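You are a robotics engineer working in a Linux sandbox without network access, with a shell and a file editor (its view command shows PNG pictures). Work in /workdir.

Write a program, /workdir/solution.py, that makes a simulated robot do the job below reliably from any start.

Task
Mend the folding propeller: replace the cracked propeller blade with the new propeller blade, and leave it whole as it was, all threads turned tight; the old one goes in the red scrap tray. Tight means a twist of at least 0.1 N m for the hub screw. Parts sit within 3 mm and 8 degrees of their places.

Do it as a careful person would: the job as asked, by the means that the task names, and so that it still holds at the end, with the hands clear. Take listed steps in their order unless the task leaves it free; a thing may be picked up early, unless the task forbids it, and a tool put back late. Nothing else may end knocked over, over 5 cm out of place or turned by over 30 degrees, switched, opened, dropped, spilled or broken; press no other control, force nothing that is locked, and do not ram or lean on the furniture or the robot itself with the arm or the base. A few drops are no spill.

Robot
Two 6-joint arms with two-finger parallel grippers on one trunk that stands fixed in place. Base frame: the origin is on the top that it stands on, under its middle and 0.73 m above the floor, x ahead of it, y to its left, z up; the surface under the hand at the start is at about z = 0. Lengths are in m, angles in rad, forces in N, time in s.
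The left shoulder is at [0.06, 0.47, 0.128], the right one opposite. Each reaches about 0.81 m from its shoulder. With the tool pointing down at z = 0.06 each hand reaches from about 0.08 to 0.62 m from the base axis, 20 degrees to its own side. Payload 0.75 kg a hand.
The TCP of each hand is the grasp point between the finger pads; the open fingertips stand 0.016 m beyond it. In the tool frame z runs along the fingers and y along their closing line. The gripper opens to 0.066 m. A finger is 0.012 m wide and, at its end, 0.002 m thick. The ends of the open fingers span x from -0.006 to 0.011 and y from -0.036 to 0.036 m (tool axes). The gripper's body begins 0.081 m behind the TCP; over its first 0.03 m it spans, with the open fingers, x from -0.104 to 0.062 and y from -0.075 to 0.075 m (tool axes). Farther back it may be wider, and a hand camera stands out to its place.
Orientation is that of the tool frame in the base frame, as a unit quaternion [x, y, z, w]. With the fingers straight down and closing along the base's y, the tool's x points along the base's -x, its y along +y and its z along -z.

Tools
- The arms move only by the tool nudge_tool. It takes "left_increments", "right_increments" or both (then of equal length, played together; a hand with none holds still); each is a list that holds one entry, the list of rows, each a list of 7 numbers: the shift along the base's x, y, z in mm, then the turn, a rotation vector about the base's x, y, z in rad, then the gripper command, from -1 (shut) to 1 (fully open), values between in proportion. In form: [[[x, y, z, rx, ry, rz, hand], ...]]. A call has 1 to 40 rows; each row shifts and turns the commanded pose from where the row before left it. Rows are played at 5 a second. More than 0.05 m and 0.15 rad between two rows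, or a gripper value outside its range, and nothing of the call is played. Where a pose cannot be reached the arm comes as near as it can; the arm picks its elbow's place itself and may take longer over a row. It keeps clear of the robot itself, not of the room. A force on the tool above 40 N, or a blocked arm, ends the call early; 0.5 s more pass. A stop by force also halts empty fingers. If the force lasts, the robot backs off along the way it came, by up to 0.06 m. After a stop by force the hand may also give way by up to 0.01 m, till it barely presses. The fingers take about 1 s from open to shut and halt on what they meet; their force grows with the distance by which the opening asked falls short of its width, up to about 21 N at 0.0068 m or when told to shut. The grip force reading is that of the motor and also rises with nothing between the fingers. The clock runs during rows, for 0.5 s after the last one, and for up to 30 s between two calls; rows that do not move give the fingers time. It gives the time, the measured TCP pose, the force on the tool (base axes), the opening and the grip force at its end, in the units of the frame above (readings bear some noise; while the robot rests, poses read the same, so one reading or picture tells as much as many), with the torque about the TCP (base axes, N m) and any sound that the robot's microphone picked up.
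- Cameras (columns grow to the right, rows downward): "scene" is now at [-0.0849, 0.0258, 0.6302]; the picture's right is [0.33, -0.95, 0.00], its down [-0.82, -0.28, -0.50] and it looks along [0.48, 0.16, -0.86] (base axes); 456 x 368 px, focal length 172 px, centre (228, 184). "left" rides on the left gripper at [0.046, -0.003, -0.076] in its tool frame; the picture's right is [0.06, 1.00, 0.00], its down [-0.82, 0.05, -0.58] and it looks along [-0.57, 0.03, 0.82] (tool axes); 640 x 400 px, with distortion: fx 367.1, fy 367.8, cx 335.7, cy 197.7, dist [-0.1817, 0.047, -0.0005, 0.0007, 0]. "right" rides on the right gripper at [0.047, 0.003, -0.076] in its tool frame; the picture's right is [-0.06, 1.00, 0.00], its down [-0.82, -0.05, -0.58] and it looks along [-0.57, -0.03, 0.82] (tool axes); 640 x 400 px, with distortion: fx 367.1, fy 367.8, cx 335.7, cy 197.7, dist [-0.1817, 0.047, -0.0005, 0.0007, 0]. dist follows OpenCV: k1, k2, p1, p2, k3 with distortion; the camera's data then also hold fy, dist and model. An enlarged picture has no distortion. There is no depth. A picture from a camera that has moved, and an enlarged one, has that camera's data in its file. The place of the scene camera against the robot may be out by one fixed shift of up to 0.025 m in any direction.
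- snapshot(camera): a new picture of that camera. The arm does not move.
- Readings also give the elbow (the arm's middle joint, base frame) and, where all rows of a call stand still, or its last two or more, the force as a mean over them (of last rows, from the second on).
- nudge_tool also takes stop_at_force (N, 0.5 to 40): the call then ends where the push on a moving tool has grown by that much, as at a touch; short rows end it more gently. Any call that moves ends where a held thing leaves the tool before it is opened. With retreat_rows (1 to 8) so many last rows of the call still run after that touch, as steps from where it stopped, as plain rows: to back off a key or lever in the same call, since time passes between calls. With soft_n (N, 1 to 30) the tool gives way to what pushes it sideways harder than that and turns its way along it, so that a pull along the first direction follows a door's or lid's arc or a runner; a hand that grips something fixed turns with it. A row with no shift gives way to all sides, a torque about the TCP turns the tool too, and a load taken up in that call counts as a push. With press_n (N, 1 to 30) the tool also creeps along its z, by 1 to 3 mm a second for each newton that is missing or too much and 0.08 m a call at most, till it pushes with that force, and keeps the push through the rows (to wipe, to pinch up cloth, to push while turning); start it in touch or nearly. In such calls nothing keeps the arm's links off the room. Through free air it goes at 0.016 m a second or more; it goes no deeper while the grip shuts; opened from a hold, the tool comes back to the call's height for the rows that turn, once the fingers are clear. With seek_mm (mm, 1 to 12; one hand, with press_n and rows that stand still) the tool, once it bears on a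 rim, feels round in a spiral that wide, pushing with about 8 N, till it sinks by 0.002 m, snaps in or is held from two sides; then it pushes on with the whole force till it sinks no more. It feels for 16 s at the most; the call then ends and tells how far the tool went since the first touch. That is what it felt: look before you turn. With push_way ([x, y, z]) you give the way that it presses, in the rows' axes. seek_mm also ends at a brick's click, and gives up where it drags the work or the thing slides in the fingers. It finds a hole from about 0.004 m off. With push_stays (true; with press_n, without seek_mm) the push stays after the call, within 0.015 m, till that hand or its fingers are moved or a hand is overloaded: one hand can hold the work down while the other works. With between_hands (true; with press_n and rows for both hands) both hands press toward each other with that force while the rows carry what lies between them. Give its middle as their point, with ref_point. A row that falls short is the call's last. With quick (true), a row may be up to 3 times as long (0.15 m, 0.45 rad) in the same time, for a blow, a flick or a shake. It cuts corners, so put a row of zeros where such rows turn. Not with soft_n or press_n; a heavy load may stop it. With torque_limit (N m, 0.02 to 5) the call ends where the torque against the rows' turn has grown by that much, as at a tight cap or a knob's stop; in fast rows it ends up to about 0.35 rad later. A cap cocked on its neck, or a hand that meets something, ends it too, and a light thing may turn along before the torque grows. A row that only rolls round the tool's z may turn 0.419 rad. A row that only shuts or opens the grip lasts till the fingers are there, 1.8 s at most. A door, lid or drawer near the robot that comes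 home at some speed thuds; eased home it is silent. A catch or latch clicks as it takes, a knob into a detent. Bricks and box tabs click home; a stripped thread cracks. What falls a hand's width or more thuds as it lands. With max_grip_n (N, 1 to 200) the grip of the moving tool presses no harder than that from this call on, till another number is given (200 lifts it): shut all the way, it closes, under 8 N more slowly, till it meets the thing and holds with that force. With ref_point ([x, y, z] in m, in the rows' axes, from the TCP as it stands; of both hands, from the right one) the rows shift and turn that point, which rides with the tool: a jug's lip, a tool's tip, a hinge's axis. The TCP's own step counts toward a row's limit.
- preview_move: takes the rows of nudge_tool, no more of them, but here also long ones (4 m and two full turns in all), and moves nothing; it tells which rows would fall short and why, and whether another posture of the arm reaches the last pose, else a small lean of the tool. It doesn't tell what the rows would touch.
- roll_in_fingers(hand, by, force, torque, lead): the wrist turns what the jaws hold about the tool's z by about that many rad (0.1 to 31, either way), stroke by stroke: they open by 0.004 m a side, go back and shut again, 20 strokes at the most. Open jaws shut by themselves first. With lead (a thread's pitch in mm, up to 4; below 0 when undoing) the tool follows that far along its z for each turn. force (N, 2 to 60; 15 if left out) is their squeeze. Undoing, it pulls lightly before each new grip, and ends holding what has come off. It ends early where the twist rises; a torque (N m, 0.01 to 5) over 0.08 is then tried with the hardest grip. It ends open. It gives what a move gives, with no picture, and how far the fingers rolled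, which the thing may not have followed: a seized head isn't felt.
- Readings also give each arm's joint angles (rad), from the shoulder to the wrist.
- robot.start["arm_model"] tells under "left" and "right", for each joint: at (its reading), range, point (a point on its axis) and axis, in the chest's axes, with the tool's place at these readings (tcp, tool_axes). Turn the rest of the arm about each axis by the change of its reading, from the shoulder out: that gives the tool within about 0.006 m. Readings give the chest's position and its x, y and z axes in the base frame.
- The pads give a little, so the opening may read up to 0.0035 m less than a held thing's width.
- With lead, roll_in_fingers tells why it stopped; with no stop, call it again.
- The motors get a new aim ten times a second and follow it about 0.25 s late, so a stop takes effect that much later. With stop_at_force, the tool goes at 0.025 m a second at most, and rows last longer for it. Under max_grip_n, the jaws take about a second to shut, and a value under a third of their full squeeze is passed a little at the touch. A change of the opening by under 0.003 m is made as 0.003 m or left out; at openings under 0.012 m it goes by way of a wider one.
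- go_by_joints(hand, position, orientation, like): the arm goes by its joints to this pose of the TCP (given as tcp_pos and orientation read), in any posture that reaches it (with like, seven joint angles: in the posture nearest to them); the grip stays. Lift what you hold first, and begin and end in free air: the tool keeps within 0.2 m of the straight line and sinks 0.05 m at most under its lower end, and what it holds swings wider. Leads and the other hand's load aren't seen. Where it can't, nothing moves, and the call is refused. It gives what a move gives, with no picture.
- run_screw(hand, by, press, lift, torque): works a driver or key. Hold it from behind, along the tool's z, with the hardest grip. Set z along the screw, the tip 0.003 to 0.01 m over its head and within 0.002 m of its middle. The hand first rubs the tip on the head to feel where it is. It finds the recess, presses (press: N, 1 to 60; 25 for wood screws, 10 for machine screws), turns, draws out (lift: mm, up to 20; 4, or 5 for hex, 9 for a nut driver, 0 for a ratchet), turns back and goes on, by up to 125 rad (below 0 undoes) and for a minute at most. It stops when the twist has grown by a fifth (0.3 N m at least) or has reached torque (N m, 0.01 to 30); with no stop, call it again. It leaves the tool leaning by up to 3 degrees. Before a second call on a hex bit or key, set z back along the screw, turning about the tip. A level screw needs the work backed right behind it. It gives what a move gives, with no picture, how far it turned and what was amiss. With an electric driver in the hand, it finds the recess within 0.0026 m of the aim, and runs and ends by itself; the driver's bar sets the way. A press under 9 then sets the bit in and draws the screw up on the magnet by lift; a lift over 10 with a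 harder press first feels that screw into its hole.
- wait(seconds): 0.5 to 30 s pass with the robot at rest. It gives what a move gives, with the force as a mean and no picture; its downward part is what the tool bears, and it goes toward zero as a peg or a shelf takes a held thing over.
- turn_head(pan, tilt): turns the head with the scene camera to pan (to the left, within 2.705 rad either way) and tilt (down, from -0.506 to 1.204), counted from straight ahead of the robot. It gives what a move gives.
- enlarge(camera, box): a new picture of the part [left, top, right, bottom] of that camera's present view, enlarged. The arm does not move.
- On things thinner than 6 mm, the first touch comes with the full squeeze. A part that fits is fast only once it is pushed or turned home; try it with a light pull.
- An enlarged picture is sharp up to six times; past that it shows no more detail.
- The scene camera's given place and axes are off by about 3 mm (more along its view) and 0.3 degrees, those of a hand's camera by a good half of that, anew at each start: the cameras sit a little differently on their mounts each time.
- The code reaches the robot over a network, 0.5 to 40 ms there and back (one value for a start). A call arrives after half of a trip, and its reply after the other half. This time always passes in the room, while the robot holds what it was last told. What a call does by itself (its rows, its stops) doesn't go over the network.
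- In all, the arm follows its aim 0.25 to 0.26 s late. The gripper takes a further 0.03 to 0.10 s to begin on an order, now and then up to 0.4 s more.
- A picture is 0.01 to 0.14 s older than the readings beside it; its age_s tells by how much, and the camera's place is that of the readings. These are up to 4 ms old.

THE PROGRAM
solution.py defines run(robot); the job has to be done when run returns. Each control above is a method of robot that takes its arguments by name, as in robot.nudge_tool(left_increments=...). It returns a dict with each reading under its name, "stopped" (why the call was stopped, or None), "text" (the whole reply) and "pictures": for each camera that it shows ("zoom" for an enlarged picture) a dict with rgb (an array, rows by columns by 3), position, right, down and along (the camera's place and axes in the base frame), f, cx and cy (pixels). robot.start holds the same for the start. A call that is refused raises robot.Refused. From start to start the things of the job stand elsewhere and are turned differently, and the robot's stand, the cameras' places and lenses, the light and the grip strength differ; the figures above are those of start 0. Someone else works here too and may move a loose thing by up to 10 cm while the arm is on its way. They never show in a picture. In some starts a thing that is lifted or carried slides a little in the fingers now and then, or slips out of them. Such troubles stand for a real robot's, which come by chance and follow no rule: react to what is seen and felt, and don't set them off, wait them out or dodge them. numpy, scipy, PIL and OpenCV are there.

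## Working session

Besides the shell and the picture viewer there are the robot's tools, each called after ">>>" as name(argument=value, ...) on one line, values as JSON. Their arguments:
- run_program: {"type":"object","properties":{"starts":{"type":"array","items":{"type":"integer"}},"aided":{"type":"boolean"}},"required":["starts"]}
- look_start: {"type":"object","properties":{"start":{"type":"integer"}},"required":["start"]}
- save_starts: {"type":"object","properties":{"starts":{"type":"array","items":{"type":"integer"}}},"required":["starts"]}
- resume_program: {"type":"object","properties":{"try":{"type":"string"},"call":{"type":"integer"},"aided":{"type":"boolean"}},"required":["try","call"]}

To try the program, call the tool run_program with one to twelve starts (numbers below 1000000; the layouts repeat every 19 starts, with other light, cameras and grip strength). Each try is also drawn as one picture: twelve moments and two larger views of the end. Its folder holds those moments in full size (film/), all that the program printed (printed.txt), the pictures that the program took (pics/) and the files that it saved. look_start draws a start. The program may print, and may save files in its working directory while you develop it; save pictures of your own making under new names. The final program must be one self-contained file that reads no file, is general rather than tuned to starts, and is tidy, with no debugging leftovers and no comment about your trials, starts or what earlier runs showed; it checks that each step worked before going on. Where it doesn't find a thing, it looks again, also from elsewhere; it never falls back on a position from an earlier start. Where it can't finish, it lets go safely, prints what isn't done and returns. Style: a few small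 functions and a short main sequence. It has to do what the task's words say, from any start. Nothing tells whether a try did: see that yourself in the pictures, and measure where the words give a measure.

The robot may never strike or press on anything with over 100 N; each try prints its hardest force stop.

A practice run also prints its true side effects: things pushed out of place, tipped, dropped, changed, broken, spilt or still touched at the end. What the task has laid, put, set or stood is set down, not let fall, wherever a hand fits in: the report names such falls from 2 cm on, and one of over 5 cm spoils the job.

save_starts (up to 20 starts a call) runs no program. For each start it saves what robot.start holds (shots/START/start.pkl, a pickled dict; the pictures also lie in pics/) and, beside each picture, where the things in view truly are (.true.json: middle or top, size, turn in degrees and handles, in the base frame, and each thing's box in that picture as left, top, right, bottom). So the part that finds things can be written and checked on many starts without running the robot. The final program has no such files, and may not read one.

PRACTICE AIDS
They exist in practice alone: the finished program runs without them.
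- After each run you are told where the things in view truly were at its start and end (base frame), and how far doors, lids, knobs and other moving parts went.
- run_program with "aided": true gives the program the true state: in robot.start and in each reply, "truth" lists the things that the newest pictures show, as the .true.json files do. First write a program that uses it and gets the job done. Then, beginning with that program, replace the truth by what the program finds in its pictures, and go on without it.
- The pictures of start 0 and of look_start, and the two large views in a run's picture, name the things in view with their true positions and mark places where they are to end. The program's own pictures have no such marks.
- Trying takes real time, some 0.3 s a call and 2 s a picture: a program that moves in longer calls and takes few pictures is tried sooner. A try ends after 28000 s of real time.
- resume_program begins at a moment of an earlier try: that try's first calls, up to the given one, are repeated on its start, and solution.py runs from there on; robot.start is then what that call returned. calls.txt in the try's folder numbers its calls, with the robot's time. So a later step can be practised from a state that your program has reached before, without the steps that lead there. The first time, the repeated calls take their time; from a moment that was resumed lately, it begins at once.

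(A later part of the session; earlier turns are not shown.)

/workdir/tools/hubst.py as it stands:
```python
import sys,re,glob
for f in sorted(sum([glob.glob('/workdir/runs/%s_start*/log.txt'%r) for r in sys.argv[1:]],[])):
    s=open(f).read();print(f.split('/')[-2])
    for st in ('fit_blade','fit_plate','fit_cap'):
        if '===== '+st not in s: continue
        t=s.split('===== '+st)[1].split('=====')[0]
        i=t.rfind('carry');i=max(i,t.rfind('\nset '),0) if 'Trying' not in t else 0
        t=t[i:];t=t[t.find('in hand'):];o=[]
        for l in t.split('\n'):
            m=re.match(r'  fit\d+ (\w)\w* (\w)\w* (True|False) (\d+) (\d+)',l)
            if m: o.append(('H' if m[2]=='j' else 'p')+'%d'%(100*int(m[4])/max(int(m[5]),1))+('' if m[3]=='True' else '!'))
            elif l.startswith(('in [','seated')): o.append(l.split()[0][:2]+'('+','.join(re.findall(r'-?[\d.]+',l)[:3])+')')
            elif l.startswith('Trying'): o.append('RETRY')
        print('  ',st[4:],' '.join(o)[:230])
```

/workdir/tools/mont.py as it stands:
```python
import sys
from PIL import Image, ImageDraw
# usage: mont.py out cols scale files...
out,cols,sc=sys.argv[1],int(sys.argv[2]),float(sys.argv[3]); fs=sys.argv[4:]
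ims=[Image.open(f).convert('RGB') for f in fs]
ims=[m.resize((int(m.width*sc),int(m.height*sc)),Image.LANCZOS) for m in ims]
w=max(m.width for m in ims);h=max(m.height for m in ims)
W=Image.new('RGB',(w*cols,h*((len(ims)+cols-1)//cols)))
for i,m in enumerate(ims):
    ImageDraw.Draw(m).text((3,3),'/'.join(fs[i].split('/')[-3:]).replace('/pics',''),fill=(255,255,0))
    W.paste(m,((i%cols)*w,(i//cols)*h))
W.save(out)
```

>>> run_program(starts=[57,73,76,78,84,85,86,88,91,94,81,80], aided=true)

```text
start 57: the program ran to its end; ended at 1319 s after 1024 calls; force stops 0; side effects: none; picture: runs/099_start57/film.png
truly, at the start (base frame, m): propeller blade middle [0.305, 0.096, 0.067], turned 90.0 degrees; propeller blade middle [0.125, 0.093, 0.005], turned -66.0 degrees; hub plate middle [0.305, 0.0, 0.08], turned -90.0 degrees; spinner cap middle [0.305, 0.0, 0.094], turned -90.0 degrees; cracked propeller blade middle [0.305, -0.096, 0.067], turned -90.0 degrees; scrap top [0.42, 0.22, 0.004], turned -90.0 degrees; red scrap tray middle [0.42, 0.22, 0.011], turned -90.0 degrees; screw block middle [0.43, 0.017, 0.004], turned -120.0 degrees; cross screwdriver middle [0.115, -0.178, 0.015], turned 106.0 degrees; propeller leaflet middle [0.589, 0.02, 0.133], turned -89.0 degrees; gimbal yoke middle [0.57, -0.33, 0.033], turned -92.0 degrees; camera lens middle [0.41, 0.455, 0.015], turned -90.0 degrees; lens cap middle [0.225, 0.455, 0.006], turned -90.0 degrees
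truly, at the end (base frame, m): propeller blade middle [0.304, 0.095, 0.067], turned 91.0 degrees; propeller blade middle [0.304, -0.096, 0.067], turned -91.0 degrees; hub plate middle [0.305, 0.0, 0.08], turned -87.0 degrees; spinner cap middle [0.305, 0.0, 0.094], turned -92.0 degrees; cracked propeller blade middle [0.419, 0.225, 0.009], turned 90.0 degrees; scrap top [0.42, 0.22, 0.004], turned -90.0 degrees; lens cap middle [0.225, 0.455, 0.006], turned -90.0 degrees; camera lens middle [0.41, 0.455, 0.015], turned -90.0 degrees; red scrap tray middle [0.42, 0.22, 0.011], turned -90.0 degrees; large silver thumb nut middle [0.225, 0.53, 0.007], turned -90.0 degrees; cross screwdriver middle [0.115, -0.178, 0.015], turned 106.0 degrees; survey camera middle [0.41, 0.565, 0.022], turned -90.0 degrees; gimbal yoke middle [0.57, -0.33, 0.033], turned -92.0 degrees; pan motor middle [0.225, 0.605, 0.01], turned -90.0 degrees; screw block middle [0.43, 0.017, 0.004], turned -120.0 degrees; propeller leaflet middle [0.589, 0.02, 0.133], turned -89.0 degrees

start 73: the program ran to its end; ended at 521 s after 428 calls; force stops 0; side effects: none; picture: runs/099_start73/film.png
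truly, at the start (base frame, m): propeller blade middle [0.355, 0.046, 0.067], turned 90.0 degrees; propeller blade middle [0.175, 0.003, 0.005], turned -171.0 degrees; hub plate middle [0.355, -0.05, 0.08], turned -90.0 degrees; spinner cap middle [0.355, -0.05, 0.094], turned -90.0 degrees; cracked propeller blade middle [0.355, -0.146, 0.067], turned -90.0 degrees; scrap top [0.424, 0.05, 0.004], turned -90.0 degrees; red scrap tray middle [0.424, 0.05, 0.011], turned -90.0 degrees; screw block middle [0.433, -0.214, 0.004], turned -109.0 degrees; cross screwdriver middle [0.229, -0.258, 0.015], turned 85.0 degrees; propeller leaflet middle [0.626, 0.082, 0.133], turned -86.0 degrees; lens cap middle [0.275, 0.405, 0.006], turned -90.0 degrees; camera lens middle [0.46, 0.405, 0.015], turned -90.0 degrees; large silver thumb nut middle [0.275, 0.48, 0.007], turned -90.0 degrees
truly, at the end (base frame, m): propeller blade middle [0.355, 0.046, 0.067], turned 90.0 degrees; propeller blade middle [0.175, 0.003, 0.005], turned -171.0 degrees; hub plate middle [0.355, -0.05, 0.08], turned -88.0 degrees; hub screw middle [0.355, -0.032, 0.079], turned 37.0 degrees; hub screw middle [0.355, -0.068, 0.079], turned 55.0 degrees; spinner cap middle [0.418, -0.346, 0.018], turned -90.0 degrees; cracked propeller blade middle [0.355, -0.146, 0.067], turned -90.0 degrees; scrap top [0.424, 0.05, 0.004], turned -90.0 degrees; lens cap middle [0.275, 0.405, 0.006], turned -90.0 degrees; cross screwdriver middle [0.229, -0.258, 0.015], turned 85.0 degrees; large silver thumb nut middle [0.275, 0.48, 0.007], turned -90.0 degrees; camera lens middle [0.46, 0.405, 0.015], turned -90.0 degrees; screw block middle [0.433, -0.214, 0.004], turned -109.0 degrees; pan motor middle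 [0.275, 0.555, 0.01], turned -90.0 degrees; survey camera middle [0.46, 0.515, 0.022], turned -90.0 degrees; red scrap tray middle [0.424, 0.05, 0.011], turned -90.0 degrees
Trying again: the hub plate has left the fingers
Stopped, as the screws are no longer in the hub plate. Not done: undo the screws and take the hub plate off; put the cracked blade in the scrap tray; set the new blade on its pin; put the hub plate back; turn the screws tight; push the spinner cap on

start 76: the program ran to its end; ended at 801 s after 646 calls; force stops 0; side effects: none; picture: runs/099_start76/film.png
truly, at the start (base frame, m): propeller blade middle [0.305, 0.096, 0.067], turned 90.0 degrees; propeller blade middle [0.125, 0.093, 0.005], turned -66.0 degrees; hub plate middle [0.305, 0.0, 0.08], turned -90.0 degrees; spinner cap middle [0.305, 0.0, 0.094], turned -90.0 degrees; cracked propeller blade middle [0.305, -0.096, 0.067], turned -90.0 degrees; scrap top [0.42, 0.22, 0.004], turned -90.0 degrees; red scrap tray middle [0.42, 0.22, 0.011], turned -90.0 degrees; screw block middle [0.43, 0.017, 0.004], turned -120.0 degrees; propeller leaflet middle [0.589, 0.02, 0.133], turned -89.0 degrees; cross screwdriver middle [0.115, -0.178, 0.015], turned 106.0 degrees; gimbal yoke middle [0.57, -0.33, 0.033], turned -92.0 degrees; camera lens middle [0.41, 0.455, 0.015], turned -90.0 degrees; lens cap middle [0.225, 0.455, 0.006], turned -90.0 degrees
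truly, at the end (base frame, m): propeller blade middle [0.305, 0.096, 0.067], turned 90.0 degrees; propeller blade middle [0.304, -0.096, 0.067], turned -90.0 degrees; hub plate middle [0.305, 0.0, 0.08], turned -114.0 degrees; hub screw middle [0.3, -0.019, 0.079], turned 22.0 degrees; spinner cap middle [0.409, -0.295, 0.018], turned -89.0 degrees; cracked propeller blade middle [0.422, 0.225, 0.009], turned 90.0 degrees; scrap top [0.42, 0.22, 0.004], turned -90.0 degrees; lens cap middle [0.225, 0.455, 0.006], turned -90.0 degrees; camera lens middle [0.41, 0.455, 0.015], turned -90.0 degrees; red scrap tray middle [0.42, 0.22, 0.011], turned -90.0 degrees; large silver thumb nut middle [0.225, 0.53, 0.007], turned -90.0 degrees; cross screwdriver middle [0.115, -0.178, 0.015], turned 106.0 degrees; survey camera middle [0.41, 0.565, 0.022], turned -90.0 degrees; gimbal yoke middle [0.57, -0.33, 0.033], turned -92.0 degrees; pan motor middle [0.225, 0.605, 0.01], turned -90.0 degrees; screw block middle [0.43, 0.017, 0.004], turned -120.0 degrees
Stopped, as a hub screw is not in its hole. Not done: turn the screws tight; push the spinner cap on

start 78: the program ran to its end; ended at 1345 s after 1074 calls; force stops 0; side effects: none; picture: runs/099_start78/film.png
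truly, at the start (base frame, m): propeller blade middle [0.355, 0.046, 0.067], turned 90.0 degrees; propeller blade middle [0.185, 0.082, 0.005], turned 171.0 degrees; hub plate middle [0.355, -0.05, 0.08], turned -90.0 degrees; spinner cap middle [0.355, -0.05, 0.094], turned -90.0 degrees; cracked propeller blade middle [0.355, -0.146, 0.067], turned -90.0 degrees; scrap top [0.47, 0.17, 0.004], turned -90.0 degrees; screw block middle [0.455, -0.158, 0.004], turned -113.0 degrees; cross screwdriver middle [0.377, -0.308, 0.015], turned 45.0 degrees; propeller leaflet middle [0.626, -0.074, 0.133], turned -90.0 degrees; red scrap tray middle [0.47, 0.17, 0.011], turned -90.0 degrees; lens cap middle [0.275, 0.405, 0.006], turned -90.0 degrees; camera lens middle [0.46, 0.405, 0.015], turned -90.0 degrees
truly, at the end (base frame, m): propeller blade middle [0.355, 0.046, 0.067], turned 90.0 degrees; propeller blade middle [0.354, -0.146, 0.067], turned -91.0 degrees; hub plate middle [0.355, -0.049, 0.08], turned -87.0 degrees; spinner cap middle [0.355, -0.05, 0.094], turned -89.0 degrees; cracked propeller blade middle [0.474, 0.168, 0.009], turned -90.0 degrees; scrap top [0.47, 0.17, 0.004], turned -90.0 degrees; cross screwdriver middle [0.377, -0.308, 0.015], turned 45.0 degrees; lens cap middle [0.275, 0.405, 0.006], turned -90.0 degrees; large silver thumb nut middle [0.275, 0.48, 0.007], turned -90.0 degrees; camera lens middle [0.46, 0.405, 0.015], turned -90.0 degrees; red scrap tray middle [0.47, 0.17, 0.011], turned -90.0 degrees; pan motor middle [0.275, 0.555, 0.01], turned -90.0 degrees; survey camera middle [0.46, 0.515, 0.022], turned -90.0 degrees; screw block middle [0.455, -0.158, 0.004], turned -113.0 degrees; gimbal yoke middle [0.62, -0.38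, 0.033], turned -92.0 degrees; gimbal mounting plate middle [0.36, 0.68, 0.024], turned -90.0 degrees

start 84: the program ran to its end; ended at 1276 s after 1023 calls; force stops 0; side effects: none; picture: runs/099_start84/film.png
truly, at the start (base frame, m): propeller blade middle [0.355, 0.046, 0.067], turned 90.0 degrees; propeller blade middle [0.191, 0.049, 0.005], turned -26.0 degrees; hub plate middle [0.355, -0.05, 0.08], turned -90.0 degrees; spinner cap middle [0.355, -0.05, 0.094], turned -90.0 degrees; cracked propeller blade middle [0.355, -0.146, 0.067], turned -90.0 degrees; scrap top [0.47, 0.17, 0.004], turned -90.0 degrees; red scrap tray middle [0.47, 0.17, 0.011], turned -90.0 degrees; cross screwdriver middle [0.165, -0.235, 0.015], turned 67.0 degrees; screw block middle [0.462, -0.112, 0.004], turned -117.0 degrees; lens cap middle [0.275, 0.405, 0.006], turned -90.0 degrees; camera lens middle [0.46, 0.405, 0.015], turned -90.0 degrees; propeller leaflet middle [0.63, -0.029, 0.133], turned -93.0 degrees; large silver thumb nut middle [0.275, 0.48, 0.007], turned -90.0 degrees; gimbal yoke middle [0.62, -0.38, 0.033], turned -92.0 degrees
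truly, at the end (base frame, m): propeller blade middle [0.356, 0.045, 0.067], turned 89.0 degrees; propeller blade middle [0.354, -0.145, 0.067], turned -91.0 degrees; hub plate middle [0.355, -0.049, 0.08], turned -87.0 degrees; spinner cap middle [0.355, -0.05, 0.094], turned -90.0 degrees; cracked propeller blade middle [0.467, 0.176, 0.009], turned -91.0 degrees; scrap top [0.47, 0.17, 0.004], turned -90.0 degrees; lens cap middle [0.275, 0.405, 0.006], turned -90.0 degrees; large silver thumb nut middle [0.275, 0.48, 0.007], turned -90.0 degrees; cross screwdriver middle [0.165, -0.235, 0.015], turned 67.0 degrees; camera lens middle [0.46, 0.405, 0.015], turned -90.0 degrees; pan motor middle [0.275, 0.555, 0.01], turned -90.0 degrees; survey camera middle [0.46, 0.515, 0.022], turned -90.0 degrees; red scrap tray middle [0.47, 0.17, 0.011], turned -90.0 degrees; screw block middle [0.462, -0.112, 0.004], turned -117.0 degrees; gimbal yoke middle [0.62, -0.38, 0.033], turned -92.0 degrees; gimbal mounting plate middle [0.36, 0.68, 0.024], turned -90.0 degrees

start 85: the program ran to its end; ended at 1356 s after 1121 calls; force stops 0; side effects: none; picture: runs/099_start85/film.png
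truly, at the start (base frame, m): propeller blade middle [0.255, 0.046, 0.067], turned 90.0 degrees; propeller blade middle [0.164, 0.031, 0.005], turned -69.0 degrees; spinner cap middle [0.255, -0.05, 0.094], turned -90.0 degrees; cracked propeller blade middle [0.255, -0.146, 0.067], turned -90.0 degrees; scrap top [0.37, 0.17, 0.004], turned -90.0 degrees; red scrap tray middle [0.37, 0.17, 0.011], turned -90.0 degrees; screw block middle [0.382, -0.201, 0.004], turned -83.0 degrees; propeller leaflet middle [0.531, -0.024, 0.133], turned -87.0 degrees; camera lens middle [0.36, 0.405, 0.015], turned -90.0 degrees; cross screwdriver middle [0.037, -0.174, 0.015], turned 102.0 degrees; gimbal yoke middle [0.52, -0.38, 0.033], turned -92.0 degrees; lens cap middle [0.175, 0.405, 0.006], turned -90.0 degrees
truly, at the end (base frame, m): propeller blade middle [0.255, 0.046, 0.067], turned 90.0 degrees; propeller blade middle [0.254, -0.146, 0.067], turned -91.0 degrees; hub plate middle [0.255, -0.05, 0.08], turned -87.0 degrees; spinner cap middle [0.255, -0.05, 0.094], turned -89.0 degrees; cracked propeller blade middle [0.37, 0.171, 0.009], turned 90.0 degrees; scrap top [0.37, 0.17, 0.004], turned -90.0 degrees; camera lens middle [0.36, 0.405, 0.015], turned -90.0 degrees; lens cap middle [0.175, 0.405, 0.006], turned -90.0 degrees; screw block middle [0.382, -0.201, 0.004], turned -83.0 degrees; red scrap tray middle [0.37, 0.17, 0.011], turned -90.0 degrees; survey camera middle [0.36, 0.515, 0.022], turned -90.0 degrees; large silver thumb nut middle [0.175, 0.48, 0.007], turned -90.0 degrees; gimbal yoke middle [0.52, -0.38, 0.033], turned -92.0 degrees; pan motor middle [0.175, 0.555, 0.01], turned -90.0 degrees; cross screwdriver middle [0.037, -0.174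, 0.015], turned 102.0 degrees; propeller leaflet middle [0.531, -0.024, 0.133], turned -87.0 degrees

start 86: the program ran to its end; ended at 1307 s after 1014 calls; force stops 0; side effects: none; picture: runs/099_start86/film.png
truly, at the start (base frame, m): propeller blade middle [0.305, -0.004, 0.067], turned 90.0 degrees; propeller blade middle [0.228, 0.184, 0.005], turned 71.0 degrees; hub plate middle [0.305, -0.1, 0.08], turned -90.0 degrees; spinner cap middle [0.305, -0.1, 0.094], turned -90.0 degrees; cracked propeller blade middle [0.305, -0.196, 0.067], turned -90.0 degrees; scrap top [0.42, 0.12, 0.004], turned -90.0 degrees; red scrap tray middle [0.42, 0.12, 0.011], turned -90.0 degrees; cross screwdriver middle [0.143, -0.237, 0.015], turned 109.0 degrees; screw block middle [0.4, -0.156, 0.004], turned -108.0 degrees; propeller leaflet middle [0.583, -0.066, 0.133], turned -89.0 degrees; lens cap middle [0.225, 0.355, 0.006], turned -90.0 degrees; camera lens middle [0.41, 0.355, 0.015], turned -90.0 degrees
truly, at the end (base frame, m): propeller blade middle [0.305, -0.004, 0.067], turned 90.0 degrees; propeller blade middle [0.304, -0.196, 0.067], turned -91.0 degrees; hub plate middle [0.305, -0.101, 0.08], turned -86.0 degrees; spinner cap middle [0.305, -0.1, 0.094], turned -87.0 degrees; cracked propeller blade middle [0.419, 0.123, 0.009], turned -90.0 degrees; scrap top [0.42, 0.12, 0.004], turned -90.0 degrees; lens cap middle [0.225, 0.355, 0.006], turned -90.0 degrees; camera lens middle [0.41, 0.355, 0.015], turned -90.0 degrees; large silver thumb nut middle [0.225, 0.43, 0.007], turned -90.0 degrees; survey camera middle [0.41, 0.465, 0.022], turned -90.0 degrees; cross screwdriver middle [0.143, -0.237, 0.015],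 turned 109.0 degrees; pan motor middle [0.225, 0.505, 0.01], turned -90.0 degrees; screw block middle [0.4, -0.156, 0.004], turned -108.0 degrees; red scrap tray middle [0.42, 0.12, 0.011], turned -90.0 degrees; gimbal yoke middle [0.57, -0.43, 0.033], turned -92.0 degrees; gimbal mounting plate middle [0.31, 0.63, 0.024], turned -90.0 degrees

start 88: the program ran to its end; ended at 1293 s after 1032 calls; force stops 0; side effects: none; picture: runs/099_start88/film.png
truly, at the start (base frame, m): propeller blade middle [0.305, 0.046, 0.067], turned 90.0 degrees; propeller blade middle [0.156, 0.084, 0.005], turned -91.0 degrees; hub plate middle [0.305, -0.05, 0.08], turned -90.0 degrees; spinner cap middle [0.305, -0.05, 0.094], turned -90.0 degrees; cracked propeller blade middle [0.305, -0.146, 0.067], turned -90.0 degrees; scrap top [0.42, 0.17, 0.004], turned -90.0 degrees; screw block middle [0.429, -0.169, 0.004], turned -122.0 degrees; cross screwdriver middle [0.127, -0.152, 0.015], turned 92.0 degrees; red scrap tray middle [0.42, 0.17, 0.011], turned -90.0 degrees; propeller leaflet middle [0.59, -0.051, 0.133], turned -91.0 degrees; gimbal yoke middle [0.57, -0.38, 0.033], turned -92.0 degrees; lens cap middle [0.225, 0.405, 0.006], turned -90.0 degrees; camera lens middle [0.41, 0.405, 0.015], turned -90.0 degrees
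truly, at the end (base frame, m): propeller blade middle [0.305, 0.046, 0.067], turned 90.0 degrees; propeller blade middle [0.304, -0.146, 0.067], turned -91.0 degrees; hub plate middle [0.305, -0.05, 0.08], turned -87.0 degrees; spinner cap middle [0.305, -0.05, 0.094], turned -91.0 degrees; cracked propeller blade middle [0.42, 0.171, 0.009], turned -90.0 degrees; scrap top [0.42, 0.17, 0.004], turned -90.0 degrees; lens cap middle [0.225, 0.405, 0.006], turned -90.0 degrees; camera lens middle [0.41, 0.405, 0.015], turned -90.0 degrees; large silver thumb nut middle [0.225, 0.48, 0.007], turned -90.0 degrees; survey camera middle [0.41, 0.515, 0.022], turned -90.0 degrees; red scrap tray middle [0.42, 0.17, 0.011], turned -90.0 degrees; screw block middle [0.429, -0.169, 0.004], turned -122.0 degrees; pan motor middle [0.225, 0.555, 0.01], turned -90.0 degrees; cross screwdriver middle [0.127, -0.152, 0.015], turned 92.0 degrees; gimbal yoke middle [0.57, -0.38, 0.033], turned -92.0 degrees; gimbal mounting plate middle [0.31, 0.68, 0.024], turned -90.0 degrees

start 91: the program ran to its end; ended at 1335 s after 1069 calls; force stops 1, the hardest at 40 N; side effects: none; picture: runs/099_start91/film.png
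truly, at the start (base frame, m): propeller blade middle [0.305, -0.004, 0.067], turned 90.0 degrees; propeller blade middle [0.129, 0.074, 0.005], turned -79.0 degrees; hub plate middle [0.305, -0.1, 0.08], turned -90.0 degrees; spinner cap middle [0.305, -0.1, 0.094], turned -90.0 degrees; cracked propeller blade middle [0.305, -0.196, 0.067], turned -90.0 degrees; scrap top [0.42, 0.12, 0.004], turned -90.0 degrees; red scrap tray middle [0.42, 0.12, 0.011], turned -90.0 degrees; screw block middle [0.419, -0.136, 0.004], turned -107.0 degrees; cross screwdriver middle [0.123, -0.203, 0.015], turned 111.0 degrees; propeller leaflet middle [0.578, -0.121, 0.133], turned -90.0 degrees; camera lens middle [0.41, 0.355, 0.015], turned -90.0 degrees; lens cap middle [0.225, 0.355, 0.006], turned -90.0 degrees; large silver thumb nut middle [0.225, 0.43, 0.007], turned -90.0 degrees
truly, at the end (base frame, m): propeller blade middle [0.305, -0.004, 0.067], turned 90.0 degrees; propeller blade middle [0.305, -0.196, 0.067], turned -90.0 degrees; hub plate middle [0.305, -0.1, 0.08], turned -86.0 degrees; spinner cap middle [0.305, -0.1, 0.094], turned -77.0 degrees; cracked propeller blade middle [0.419, 0.12, 0.009], turned -90.0 degrees; scrap top [0.42, 0.12, 0.004], turned -90.0 degrees; lens cap middle [0.225, 0.355, 0.006], turned -90.0 degrees; camera lens middle [0.41, 0.355, 0.015], turned -90.0 degrees; large silver thumb nut middle [0.225, 0.43, 0.007], turned -90.0 degrees; survey camera middle [0.41, 0.465, 0.022], turned -90.0 degrees; pan motor middle [0.225, 0.505, 0.01], turned -90.0 degrees; cross screwdriver middle [0.123, -0.203, 0.015], turned 111.0 degrees; screw block middle [0.419, -0.136, 0.004], turned -107.0 degrees; red scrap tray middle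 [0.42, 0.12, 0.011], turned -90.0 degrees; gimbal yoke middle [0.57, -0.43, 0.033], turned -92.0 degrees; propeller leaflet middle [0.578, -0.121, 0.133], turned -90.0 degrees
Trying again: the new blade is not where it was

start 94: the program ran to its end; ended at 1315 s after 1013 calls; force stops 0; side effects: none; picture: runs/099_start94/film.png
truly, at the start (base frame, m): propeller blade middle [0.305, -0.004, 0.067], turned 90.0 degrees; propeller blade middle [0.186, 0.161, 0.005], turned 144.0 degrees; hub plate middle [0.305, -0.1, 0.08], turned -90.0 degrees; spinner cap middle [0.305, -0.1, 0.094], turned -90.0 degrees; cracked propeller blade middle [0.305, -0.196, 0.067], turned -90.0 degrees; scrap top [0.42, 0.12, 0.004], turned -90.0 degrees; screw block middle [0.406, -0.13, 0.004], turned -117.0 degrees; red scrap tray middle [0.42, 0.12, 0.011], turned -90.0 degrees; cross screwdriver middle [0.11, -0.225, 0.015], turned 91.0 degrees; propeller leaflet middle [0.594, -0.055, 0.133], turned -90.0 degrees; gimbal yoke middle [0.57, -0.43, 0.033], turned -92.0 degrees; lens cap middle [0.225, 0.355, 0.006], turned -90.0 degrees; camera lens middle [0.41, 0.355, 0.015], turned -90.0 degrees
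truly, at the end (base frame, m): propeller blade middle [0.305, -0.004, 0.067], turned 90.0 degrees; propeller blade middle [0.304, -0.196, 0.067], turned -91.0 degrees; hub plate middle [0.305, -0.1, 0.08], turned -87.0 degrees; spinner cap middle [0.305, -0.1, 0.094], turned -90.0 degrees; cracked propeller blade middle [0.419, 0.123, 0.009], turned -90.0 degrees; scrap top [0.42, 0.12, 0.004], turned -90.0 degrees; lens cap middle [0.225, 0.355, 0.006], turned -90.0 degrees; camera lens middle [0.41, 0.355, 0.015], turned -90.0 degrees; large silver thumb nut middle [0.225, 0.43, 0.007], turned -90.0 degrees; survey camera middle [0.41, 0.465, 0.022], turned -90.0 degrees; pan motor middle [0.225, 0.505, 0.01], turned -90.0 degrees; cross screwdriver middle [0.11, -0.225, 0.015], turned 91.0 degrees; screw block middle [0.406, -0.13, 0.004], turned -117.0 degrees; red scrap tray middle [0.42, 0.12, 0.011], turned -90.0 degrees; gimbal yoke middle [0.57, -0.43, 0.033], turned -92.0 degrees; gimbal mounting plate middle [0.31, 0.63, 0.024], turned -90.0 degrees

start 81: the program ran to its end; ended at 634 s after 486 calls; force stops 0; side effects: none; picture: runs/099_start81/film.png
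truly, at the start (base frame, m): propeller blade middle [0.305, 0.046, 0.067], turned 90.0 degrees; propeller blade middle [0.061, 0.144, 0.005], turned 33.0 degrees; hub plate middle [0.305, -0.05, 0.08], turned -90.0 degrees; spinner cap middle [0.305, -0.05, 0.094], turned -90.0 degrees; cracked propeller blade middle [0.305, -0.146, 0.067], turned -90.0 degrees; scrap top [0.42, 0.17, 0.004], turned -90.0 degrees; red scrap tray middle [0.42, 0.17, 0.011], turned -90.0 degrees; screw block middle [0.402, -0.201, 0.004], turned -113.0 degrees; cross screwdriver middle [0.134, -0.133, 0.015], turned 118.0 degrees; propeller leaflet middle [0.594, -0.029, 0.133], turned -90.0 degrees; camera lens middle [0.41, 0.405, 0.015], turned -90.0 degrees; lens cap middle [0.225, 0.405, 0.006], turned -90.0 degrees; gimbal yoke middle [0.57, -0.38, 0.033], turned -92.0 degrees; large silver thumb nut middle [0.225, 0.48, 0.007], turned -90.0 degrees
truly, at the end (base frame, m): propeller blade middle [0.305, 0.046, 0.067], turned 90.0 degrees; propeller blade middle [0.061, 0.144, 0.005], turned 33.0 degrees; hub plate middle [0.383, -0.227, 0.015], turned -69.0 degrees; hub screw middle [0.376, -0.21, 0.008], turned 108.0 degrees; hub screw middle [0.39, -0.243, 0.008], turned 103.0 degrees; spinner cap middle [0.428, -0.38, 0.018], turned -81.0 degrees; cracked propeller blade middle [0.331, -0.152, 0.038], turned -116.0 degrees; scrap top [0.42, 0.17, 0.004], turned -90.0 degrees; lens cap middle [0.225, 0.405, 0.006], turned -90.0 degrees; camera lens middle [0.41, 0.405, 0.015], turned -90.0 degrees; large silver thumb nut middle [0.225, 0.48, 0.007], turned -90.0 degrees; screw block middle [0.402, -0.201, 0.004], turned -113.0 degrees; survey camera middle [0.41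, 0.515, 0.022], turned -90.0 degrees; red scrap tray middle [0.42, 0.17, 0.011], turned -90.0 degrees; pan motor middle [0.225, 0.555, 0.01], turned -90.0 degrees; cross screwdriver middle [0.134, -0.133, 0.015], turned 118.0 degrees
Trying again: the cracked blade has left the fingers
Stopped, as the cracked blade was not found. Not done: put the cracked blade in the scrap tray; set the new blade on its pin; put the hub plate back; turn the screws tight; push the spinner cap on

start 80: the program ran to its end; ended at 1209 s after 955 calls; force stops 0; side effects: none; picture: runs/099_start80/film.png
truly, at the start (base frame, m): propeller blade middle [0.355, -0.054, 0.067], turned 90.0 degrees; propeller blade middle [0.162, -0.085, 0.005], turned -46.0 degrees; hub plate middle [0.355, -0.15, 0.08], turned -90.0 degrees; spinner cap middle [0.355, -0.15, 0.094], turned -90.0 degrees; cracked propeller blade middle [0.355, -0.246, 0.067], turned -90.0 degrees; scrap top [0.47, 0.07, 0.004], turned -90.0 degrees; cross screwdriver middle [0.269, -0.349, 0.015], turned 114.0 degrees; screw block middle [0.462, -0.307, 0.004], turned -124.0 degrees; red scrap tray middle [0.47, 0.07, 0.011], turned -90.0 degrees; lens cap middle [0.275, 0.305, 0.006], turned -90.0 degrees; propeller leaflet middle [0.635, -0.139, 0.133], turned -92.0 degrees; camera lens middle [0.46, 0.305, 0.015], turned -90.0 degrees; large silver thumb nut middle [0.275, 0.38, 0.007], turned -90.0 degrees
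truly, at the end (base frame, m): propeller blade middle [0.355, -0.054, 0.067], turned 90.0 degrees; propeller blade middle [0.354, -0.246, 0.067], turned -90.0 degrees; hub plate middle [0.355, -0.15, 0.08], turned -88.0 degrees; spinner cap middle [0.355, -0.15, 0.094], turned -89.0 degrees; cracked propeller blade middle [0.466, 0.086, 0.009], turned -91.0 degrees; scrap top [0.47, 0.07, 0.004], turned -90.0 degrees; cross screwdriver middle [0.269, -0.349, 0.015], turned 114.0 degrees; lens cap middle [0.275, 0.305, 0.006], turned -90.0 degrees; large silver thumb nut middle [0.275, 0.38, 0.007], turned -90.0 degrees; pan motor middle [0.275, 0.455, 0.01], turned -90.0 degrees; camera lens middle [0.46, 0.305, 0.015], turned -90.0 degrees; screw block middle [0.462, -0.307, 0.004], turned -124.0 degrees; survey camera middle [0.46, 0.415, 0.022], turned -90.0 degrees; gimbal mounting plate middle [0.36, 0.58, 0.024], turned -90.0 degrees; red scrap tray middle [0.47, 0.07, 0.011], turned -90.0 degrees; propeller leaflet middle [0.635, -0.139, 0.133], turned -92.0 degrees
```

```bash
cd /workdir && for s in 73 76 81; do echo "######## $s"; grep -v '^  s ' runs/099_start$s/log.txt | tr -s ' ' | grep -v '^ agree' | tail -$([ $s = 76 ] && echo 42 || echo 18) | cut -c1-230; done
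```

```text
######## 73
 fit30 screw block True 66 66 rel [-0.2 -0.3 1.1 0. -0.2 0.3] at [ 434.9 -216.5 -0.1 0. 0. 71. ]
mat end 556.0 [510, 521, 522, 530, 547, 562, 563, 567]
carry hub plate right [ 1.5 0. 22. 0. 0. 0. ] to [ 453.5 -191.7 6.9 0. -0. 116. ]
 fit31 hub plate True 108 146 rel [ 0.3 0.4 -1.3 -0. 0. 0. ] at [357.8 -52.6 72.1 -0.1 -0. 89.8]
 fit32 hub plate True 104 148 rel [ 0. 0.2 -0.2 -0. 0. -0. ] at [357.8 -52.6 72.1 -0.1 -0. 89.8]
 fit33 hub plate True 190 304 rel [-0. -0.5 -0.4 0.1 0. 0. ] at [357.8 -52.5 72.1 -0.1 -0. 89.8]
at r t501 [ 0.1 -0.5 -0.9 -0.1 -0.1 0.1] F [-4.5 -7.1 -5.1] gap 26.9 
shut r t502 [ 0.1 -0.5 -0.9 -0.1 -0.1 0.1] F [4.1 5.5 0.2] gap 13.8 
 !! right t504.7 stopped in row 11 (right hand): the held thing left the tool; the commanded pose is now the measured one 
up r t505 [ 0.1 -0.6 2.1 0.2 -0.3 -0. ] F [4.3 6.2 3.6] gap 0.0 stopped in row 11 (right hand): the held thing left the tool; the commanded pose is now th 
Trying again: the hub plate has left the fingers
 TRUTH ('cracked', [(355, -146, 67, -90, 0)]) ('blade', [(355, 46, 67, 90, 0), (175, 3, 5, -171, 0), (355, -146, 67, -90, 0)]) ('hub plate', [(355, -50, 80, -88, 0)]) ('hub screw', [(355, -32, 79, 37, 0), (355, -68, 79, 55, 0)]) (
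 fit34 hub plate True 136 219 rel [-0.8 -0.1 -0.1 -1.7 0.3 -0. ] at [358.5 -52.8 72.1 1.4 -1.3 90. ]
 fit35 hub plate True 71 97 rel [ 1.2 1.5 -0.8 0.1 0.2 -0.1] at [358. -52.6 72.6 1.3 -1. 90.1]
orient -10 0.34
Stopped, as the screws are no longer in the hub plate. Not done: undo the screws and take the hub plate off; put the cracked blade in the scrap tray; set the new blade on its pin; put the hub plate back; turn the screws tight; pus
===== end 520.6
 TRUTH ('cracked', [(355, -146, 67, -90, 0)]) ('blade', [(355, 46, 67, 90, 0), (175, 3, 5, -171, 0), (355, -146, 67, -90, 0)]) ('hub plate', [(355, -50, 80, -88, 0)]) ('hub screw', [(355, -32, 79, 37, 0), (355, -68, 79, 55, 0)]) (
######## 76
 fit53 propeller jig True 194 233 rel [ 0.3 -0.4 -2.1 0.3 0.1 0. ] at [301.5 -3.1 0.1 0. -0.1 -0.7]
 fit54 new blade True 110 161 rel [ 0. -0. 0. -0.1 0. -0. ] at [301.4 -20.6 77. 0.3 -0.1 -90.9]
 fit55 propeller jig True 33 44 rel [-0.1 -0.6 -0.1 0.1 -0. -0. ] at [301.5 -3.1 0.1 0. -0.1 -0.7]
 fit56 new blade True 77 113 rel [-0. 0. -0. 0. 0. -0.] at [301.3 -21.2 78.2 0.3 -0.2 -90.9]
 fit57 propeller jig True 195 220 rel [ 0.2 0.4 -0.3 0.1 -0. 0. ] at [301.4 -3.1 0.2 0. -0.1 -0.7]
in [ 0.5 -0.3 0.1 -0.5 -0.3 -0. ] [-1.8, -2.9, -2.6] [(304, -96, 68, -91, 1), (422, 225, 9, 90, 0)]
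seated [ 0. 0. -1.4 -0.4 -0.4 0.1] [-1.7, -2.7, -2.5] [(304, -96, 67, -91, 1), (422, 225, 9, 90, 0)]
 fit58 new blade True 114 171 rel [-0. 0.1 0.8 -0.1 -0.6 0.8] at [301.1 -21.2 62.1 0.1 -0.1 -91.6]
left [-0. 0.6 -0.1 0. -0. -1. ] [5.2, 10.1, 0.5] [(304, -96, 67, -90, 0), (422, 225, 9, 90, 0)]
===== fit_plate 700.5
 TRUTH ('cracked', [(422, 225, 9, 90, 0)]) ('blade', [(305, 96, 67, 90, 0), (304, -96, 67, -90, 0), (422, 225, 9, 90, 0)]) ('hub plate', [(441, -392, 8, -90, 0)]) ('hub screw', []) ('spinner', [(409, -295, 18, -89, 0)]) ('red scra
 fit59 hub plate True 70 92 rel [ 1.6 2.4 -0. -0.1 0.2 -0.5] at [ 428.5 -397.2 0.1 0. -0. 90. ]
 fit60 hub plate True 108 148 rel [-1.6 -0.2 -1. -0. -0.9 1.2] at [ 429.7 -398.1 0.1 0. 0. 88.4]
 fit61 hub plate True 226 309 rel [ 0.1 -0.1 -0.4 -0. -0.1 0.1] at [ 429.4 -398.4 0.1 0. 0. 88.3]
at r t721 [ 1. 0.5 0.9 0.3 -0.8 -0.2] F [4.9 1.6 0.2] gap 26.9 
shut r t722 [ 0.7 -0.2 0.9 0.1 -0.7 -0.2] F [ 0.5 -0.8 -0.3] gap 13.6 
up r t724 [ 0.6 0.5 0.7 0.1 -0.1 -0. ] F [-0.3 -0.2 -2.6] gap 13.6 
 fit62 hub plate True 130 231 rel [-0.2 -1. 0.2 -0.7 0. 0. ] at [301.5 -5.3 112.8 0.5 0. 89.4]
in hand hub plate [ 0.8 0.1 1.6 -0.7 0.6 -0.2] gap 13.6 [(304, -1, 121, -90, 0)]
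 fit63 hub plate True 186 263 rel [-0. -0. 0. -0.1 0. -0. ] at [301.5 -5.3 113.4 0.6 -0.1 89.4]
 fit64 propeller jig True 70 74 rel [-0.4 -0.9 -1.7 0.2 -0. 0. ] at [301.5 -3.2 0.1 0. -0.1 -0.7]
 fit65 hub plate True 179 250 rel [-0. -0. 0. -0.1 0. 0. ] at [303. -3.9 105.3 -0.2 -0.3 89.3]
 fit66 propeller jig True 72 81 rel [-0.4 0.5 -0.4 -0.1 -0.1 -0. ] at [301.5 -3.2 0.1 0. -0.1 -0.7]
in [-1.1 -0.9 24.7 -0.1 0.3 0.1] [-8.6, -17.0, -4.5] [(304, -1, 107, -90, 1)]
 fit67 hub plate True 144 235 rel [-0. -0. 0.2 -0.5 -1. 1.5] at [301.1 -2.5 108. 0.7 -0.7 87.6]
in hand hub plate [ 1. 0.3 1.7 -0.7 1.3 1.5] gap 13.6 [(304, 0, 118, -90, 0)]
 fit68 hub plate True 183 253 rel [-0. 0. -0.1 0.1 -0.1 0.1] at [300.9 -2.9 107.5 0.5 -0.5 87.5]
 fit69 propeller jig True 79 81 rel [ 0.1 -0.4 0.2 0.1 0. 0. ] at [301.5 -3.2 0.1 0. -0.1 -0.7]
 fit70 hub plate True 180 250 rel [-0. 0. -0. -0. -0. 0.] at [301.3 -2.8 104.4 -0.2 -0.2 89.4]
 fit71 propeller jig True 81 82 rel [ 0.5 0.1 0.2 -0. 0.1 0. ] at [301.5 -3.2 0.1 0. -0.1 -0.7]
in [-0. -0.4 18.4 0.2 -0.3 -0.1] [0.1, -0.4, -4.1] [(304, 0, 100, -88, 1)]
seated [ 1. -0.6 -1.4 0.3 -0.4 -0.1] [4.1, 8.2, 1.8] [(305, 0, 80, -88, 1)]
 fit72 hub plate True 182 307 rel [-0.9 -0.9 0.3 0.1 -0.1 0.1] at [301.6 -3.4 72. -0.1 -0.1 89.2]
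left [ 0.2 -0.1 -0.1 0. 0. -0.1] [-6.1, -12.6, -5.6] [(305, 0, 80, -88, 0)]
===== tighten_screws 766.7
 TRUTH ('cracked', [(422, 225, 9, 90, 0)]) ('blade', [(305, 96, 67, 90, 0), (304, -96, 67, -90, 0), (422, 225, 9, 90, 0)]) ('hub plate', [(305, 0, 80, -88, 0)]) ('hub screw', [(307, 15, 79, 73, 56), (309, -19, 79, 91, 58)]) ('spin
 fit73 propeller jig True 99 182 rel [ 1.5 -0.2 -0.1 0. 0.4 -0. ] at [301.5 -3.2 0.1 0. -0.1 -0.7]
 fit74 hub plate True 148 284 rel [-0.9 0. -0.2 -0. -0.1 -0. ] at [301.7 -3.3 72. -0.1 -0.1 89.1]
 fit75 hub plate True 144 264 rel [ 0.2 -0.1 -0.1 0. 0.1 -0. ] at [301.7 -3.3 72. -0.1 -0.1 89.2]
Stopped, as a hub screw is not in its hole. Not done: turn the screws tight; push the spinner cap on
===== end 800.9
 TRUTH ('cracked', [(422, 225, 9, 90, 0)]) ('blade', [(305, 96, 67, 90, 0), (304, -96, 67, -90, 0), (422, 225, 9, 90, 0)]) ('hub plate', [(305, 0, 80, -114, 0)]) ('hub screw', [(314, 14, 78, 45, 51), (300, -19, 79, 22, 54)]) ('spi
######## 81
at r t567 [ 0.5 -0.6 0.6 -0.1 0. -0.2] F [-6.2 -9.8 -2.6] gap 35.6 
shut r t568 [ 1.1 -0.7 1.2 -0.1 -0.1 -0.1] F [-4.1 -5.1 -0.3] gap 23.2 
up r t571 [ 0.1 0.4 -1.9 -0.3 0.3 -0.1] F [ 7.6 13. 0.7] gap 23.2 
 !! right t572.0 stopped in row 4 (right hand): the held thing left the tool; the commanded pose is now the measured one 
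Trying again: the cracked blade has left the fingers
 TRUTH ('cracked', [(331, -152, 38, -116, 158)]) ('blade', [(305, 46, 67, 90, 0), (61, 144, 5, 33, 0), (331, -152, 38, -116, 158)]) ('hub plate', [(383, -227, 15, -69, 0)]) ('hub screw', [(376, -210, 8, 108, 0), (390, -243, 8, 103
in tray 0.31 [448.6 88.5 0. 0. 0. 8.5]
locate cracked blade 0.40 [ 406.8 -179.1 0. -0. -0. -109.8]
locate cracked blade 0.32 [494.8 68.9 0. 0. 0. -89.8]
locate cracked blade 0.18 [ 556.8 -77.1 0. -0. -0. -176. ]
locate cracked blade 0.25 [ 4.8 8.9 0. 0. 0. 98.7]
locate cracked blade 0.36 [498.8 82.9 0. 0. 0. 72.7]
locate cracked blade 0.40 [ 398.8 -169.1 0. -0. -0. -95.8]
locate cracked blade 0.40 [ 144.8 -177.1 0. 0. 0. 116.8]
locate cracked blade 0.40 [ 406.8 -179.1 0. -0. -0. -109.8]
Stopped, as the cracked blade was not found. Not done: put the cracked blade in the scrap tray; set the new blade on its pin; put the hub plate back; turn the screws tight; push the spinner cap on
===== end 634.3
 TRUTH ('cracked', [(331, -152, 38, -116, 158)]) ('blade', [(305, 46, 67, 90, 0), (61, 144, 5, 33, 0), (331, -152, 38, -116, 158)]) ('hub plate', [(383, -227, 15, -69, 0)]) ('hub screw', [(376, -210, 8, 108, 0), (390, -243, 8, 103
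```

```bash
cd /workdir && W=220 ./lg 099 91 | grep -v '^ s \|agree' | sed -n '/===== fit_blade/,$p' | cut -c1-200; python3 tools/hubst.py 099
```

```text
===== fit_blade 633.7
 TRUTH ('cracked', [(419, 120, 9, -90, 0)]) ('blade', [(305, -4, 67, 90, 0), (129, 74, 5, -79, 0), (419, 120, 9, -90, 0)]) ('hub plate', [(402, -162, 15, -61, 0)]) ('hub screw', [(393, -147, 8, 108, 0
hand over new blade left 42 to [228. 0. 0. 0. 0. 90.] right 0
 fit52 new blade False 2 164 rel [ 0. -0. -0. 0. -0. -0.] at [112.9 151.4 0. -0. -0. -78.1]
Trying again: the new blade is not where it was
 TRUTH ('cracked', [(419, 120, 9, -90, 0)]) ('blade', [(305, -4, 67, 90, 0), (210, 54, 5, -69, 0), (419, 120, 9, -90, 0)]) ('hub plate', [(402, -162, 15, -61, 0)]) ('hub screw', [(393, -147, 8, 108, 0
locate new blade 0.99 [180.9 125.4 0. 0. 0. -67.7]
hand over new blade left 10 to [188. -48. 0. 0. 0. 105.] right 0
at l t666 [-0.1 -0.2 -0.8 0.1 0.1 0.2] F [ 0. 1.9 -2. ] gap 36.0 
shut l t667 [ 0.2 -0.1 -0.8 0.1 0. 0.1] F [ 0.2 -0.2 -0.9] gap 22.8 
up l t670 [ 0.5 -3.1 -0.4 -0.2 0. 0.1] F [ 2.6 -9.7 0. ] gap 22.8 
in hand new blade [-0. -0.2 0.1 0.1 0.1 1.1] gap 22.8 [(305, -4, 67, 90, 0), (171, 29, 31, 102, 3), (419, 120, 9, -90, 0)]
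set l t686 [-0.7 -0.1 -0.5 0.1 -0.1 -0.2] F [ 0.5 -4. -0.7] gap 22.8 
at r t711 [ 0.5 0.1 0.5 -0.1 -0.1 -0.1] F [-2.2 -5. -2.4] gap 36.0 
shut r t712 [ 0.5 0.1 0.5 -0.1 -0.1 -0.1] F [-1.4 -4.6 0.2] gap 23.1 
up r t714 [ 1.5 0.9 1.7 0.2 -0. 0. ] F [ 0.5 3.3 -2.1] gap 23.1 
in hand new blade [-1.4 0. -1. -0.1 -3.4 -3.2] gap 23.1 [(305, -4, 67, 90, 0), (309, -198, 95, -87, 3), (419, 120, 9, -90, 0)]
in [ 0.7 0. 4.3 -0.4 -0.1 0.4] [2.4, 2.9, -2.6] [(305, -196, 71, -90, 1), (419, 120, 9, -90, 0)]
seated [ 0.6 -0.1 -0.5 -0.4 -0.1 0.4] [2.2, 3.6, 0.4] [(305, -196, 67, -90, 1), (419, 120, 9, -90, 0)]
left [ 0.1 0.6 -0. 0. 0. -0.4] [-1.5, -1.2, -1.6] [(305, -196, 67, -90, 0), (419, 120, 9, -90, 0)]
===== fit_plate 747.9
 TRUTH ('cracked', [(419, 120, 9, -90, 0)]) ('blade', [(305, -4, 67, 90, 0), (305, -196, 67, -90, 0), (419, 120, 9, -90, 0)]) ('hub plate', [(402, -162, 15, -61, 0)]) ('hub screw', [(393, -147, 8, 108
at r t768 [-0.1 -0.3 0.2 -0.1 0.1 0.1] F [-2.1 -2. -3.1] gap 27.0 
shut r t770 [-0.4 -0.6 0.4 -0.2 0.2 0.1] F [-1.9 -1.7 0.2] gap 13.5 
up r t772 [-0.2 -0.2 0.4 -0.1 0.1 0.1] F [-2.8 -1.6 -2.5] gap 13.5 
in hand hub plate [-0.2 -0.1 1. 0.3 0.9 0. ] gap 13.5 [(305, -100, 128, -92, 0)]
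in [ 0.1 0.9 20. 0.3 0.3 -0. ] [-2.8, -4.8, -6.3] [(304, -100, 102, -92, 1)]
seated [ 0.7 0.1 -1.8 0.2 0.3 -0.1] [1.6, 1.9, 2.0] [(305, -100, 80, -91, 0)]
left [ 0.4 0.2 -0.1 -0. 0. 0. ] [5.6, 9.3, 1.5] [(305, -100, 80, -91, 0)]
===== tighten_screws 799.6
 TRUTH ('cracked', [(419, 120, 9, -90, 0)]) ('blade', [(305, -4, 67, 90, 0), (305, -196, 67, -90, 0), (419, 120, 9, -90, 0)]) ('hub plate', [(305, -100, 80, -91, 0)]) ('hub screw', [(305, -82, 79, 77,
 !! right t1001.2 stopped in row 5 (right hand): the force on the tool passed its limit at 40 N (the readings are from after the 
 !! right t1235.2 stopped in row 5 (right hand): the held thing left the tool; the commanded pose is now the measured one 
 !! right t1258.5 stopped in row 4 (right hand): the held thing left the tool; the commanded pose is now the measured one 
===== fit_cap 1283.3
 TRUTH ('cracked', [(419, 120, 9, -90, 0)]) ('blade', [(305, -4, 67, 90, 0), (305, -196, 67, -90, 0), (419, 120, 9, -90, 0)]) ('hub plate', [(305, -100, 80, -86, 0)]) ('hub screw', [(305, -82, 72, 27,
at r t1299 [-1.8 -0. -0.8 -0.1 0.3 -0.1] F [ 3.1 1. -1.6] gap 39.9 
shut r t1300 [-1.5 0.1 -0.5 -0.1 0.2 -0.1] F [6.2 2.1 0. ] gap 25.2 
up r t1303 [-0.9 0.2 0.3 0.1 0. 0. ] F [-2.8 -0.4 -2.4] gap 25.2 
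in hand spinner cap [-2.1 0. -0.4 -0.1 -0.4 -0.1] gap 26.7 [(307, -101, 124, -77, 0)]
in [ 1. -0.2 3.6 -0.1 0.2 0.2] [0.7, -0.3, 0.1] [(305, -100, 95, -77, 0)]
 !! right t1324.5 snap
seated [ 2.6 0.5 0.7 1. -0.5 -0.1] [-0.3, 1.2, 18.5] [(305, -100, 94, -77, 0)]
left [ 0.3 -0.2 0.2 0. -0. 0. ] [-3.0, -3.0, -2.4] [(305, -100, 94, -77, 0)]
===== end 1335.3
 TRUTH ('cracked', [(419, 120, 9, -90, 0)]) ('blade', [(305, -4, 67, 90, 0), (305, -196, 67, -90, 0), (419, 120, 9, -90, 0)]) ('hub plate', [(305, -100, 80, -86, 0)]) ('hub screw', []) ('spinner', [(3
099_start57
   blade p73 H84 p62 H67 p77 H90 in(0.5,1.1,7.2) p61 p50 p66 H90 p60 H60 p65 H88 in(-0.3,-0.2,3.6) se(-0.2,-0.,-0.6) p61
   plate p82 H92 p78 H88 in(0.3,0.8,20.7) se(0.3,0.8,0.7) p65
   cap p87 H58 p77 H52 in(0.7,-0.4,5.7) se(1.9,0.4,0.7) p77
099_start73
099_start76
   blade p73 H83 p68 H75 p68 H88 in(0.5,-0.3,0.1) se(0.,0.,-1.4) p66
   plate p70 H94 p71 H88 in(-1.1,-0.9,24.7) p61 p72 H97 p72 H98 in(-0.,-0.4,18.4) se(1.,-0.6,-1.4) p59
099_start78
   blade p74 H83 p64 H66 p65 H92 in(0.9,-0.1,2.9) se(0.9,-0.2,-0.3) p65
   plate p75 H94 p77 H90 in(0.2,0.5,20.6) se(0.9,-0.3,-0.4) p63
   cap p83 H70 p72 H57 in(1.4,-0.3,2.8) se(1.8,0.4,1.1) p88
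099_start80
   blade p78 H83 p61 H67 p75 H87 in(-0.3,0.3,2.4) se(-0.4,0.2,-0.9) p71
   plate p79 H90 p77 H85 in(0.3,0.3,19.3) se(0.5,0.7,-1.) p52
   cap p77 H66 p67 H60 in(0.9,-0.9,2.7) se(2.1,0.4,-0.3) p93
099_start81
099_start84
   blade p78 H81 p65 H54 p80 H83 in(0.4,0.1,1.5) se(0.7,0.6,-1.) p75
   plate p92 H90 p89 H87 in(-0.7,-3.3,24.6) p75 p83 H78 p90 H96 in(0.6,0.6,20.7) se(0.9,0.3,-0.8) p66
   cap p91 H58 p72 H51 in(1.2,0.5,3.8) se(1.5,1.,2.4) p91
099_start85
   blade p68 H89 p61 H58 p70 H97 in(0.7,1.2,6.2) p64 p48 p60 H95 p61 H61 p62 H68 in(-0.3,-0.2,0.6) se(-0.6,0.5,0.2) p56
   plate p89 H89 p89 H91 in(-0.,0.2,16.9) se(-0.3,0.2,-1.5) p72
   cap p86 H56 p81 H56 in(-0.1,2.,10.1) p96 p92 H55 p85 H55 in(1.3,-0.4,3.5) se(2.1,0.,1.4) p85
099_start86
   blade p74 H82 p53 H60 p78 H87 in(0.1,-0.3,3.7) se(0.,-0.5,-0.4) p64
   plate p81 H96 p79 H83 in(0.4,0.6,19.3) se(0.5,0.8,-1.4) p70
   cap p85 H58 p89 H54 in(1.9,-0.5,4.6) se(2.3,0.8,-1.1) p90
099_start88
   blade p75 H80 p58 H61 p65 H85 in(-0.1,-0.2,4.6) se(0.3,-0.3,-1.2) p52
   plate p65 H93 p67 H89 in(-0.,0.5,20.) se(0.6,1.7,-0.2) p64
   cap p77 H68 p69 H55 in(1.2,-0.5,2.3) se(2.,0.,1.) p86
099_start91
   blade p77 p70 p62 p62 p63 p79 H83 p56 H61 p79 H84 in(0.7,0.,4.3) se(0.6,-0.1,-0.5) p64
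   plate p84 H95 p83 H96 in(0.1,0.9,20.) se(0.7,0.1,-1.8) p67
   cap p91 H58 p71 H54 in(1.,-0.2,3.6) se(2.6,0.5,0.7) p91
099_start94
   blade p88 H80 p62 H55 p77 H82 in(0.8,1.4,7.8) p69 p61 p72 H85 p62 H69 p81 H83 in(0.3,-0.2,2.5) se(0.4,-0.9,-1.5) p61
   plate p88 H89 p92 H86 in(-0.4,0.7,19.5) se(-0.6,-0.3,-0.8) p61
   cap p91 H54 p79 H44 in(1.2,1.1,7.9) se(3.6,0.4,-2.) p86
```

```bash
cd /workdir/runs && ls 099_start81/v*locate* | tail -8 | tr '\n' ' '; python3 ../tools/mont.py /tmp/m.png 3 .8 099_start73/v034* 099_start73/v035* $(ls 099_start81/v*locate* | tail -8 | head -4); grep -h 'spinner' 099_start91/log.txt | grep TRUTH | grep -o "('spinner'[^]]*]" | uniq; grep -h 'mat end' 099_start{57,76}/log.txt
```

```text
099_start81/v042_locate.png 099_start81/v043_locate.png 099_start81/v044_locate.png 099_start81/v045_locate.png 099_start81/v046_locate.png 099_start81/v047_locate.png 099_start81/v048_locate.png 099_start81/v049_locate.png ('spinner', [(305, -100, 94, -90, 0)]
('spinner', [(428, -382, 18, -77, 0)]
('spinner', [(305, -100, 94, -77, 0)]
```

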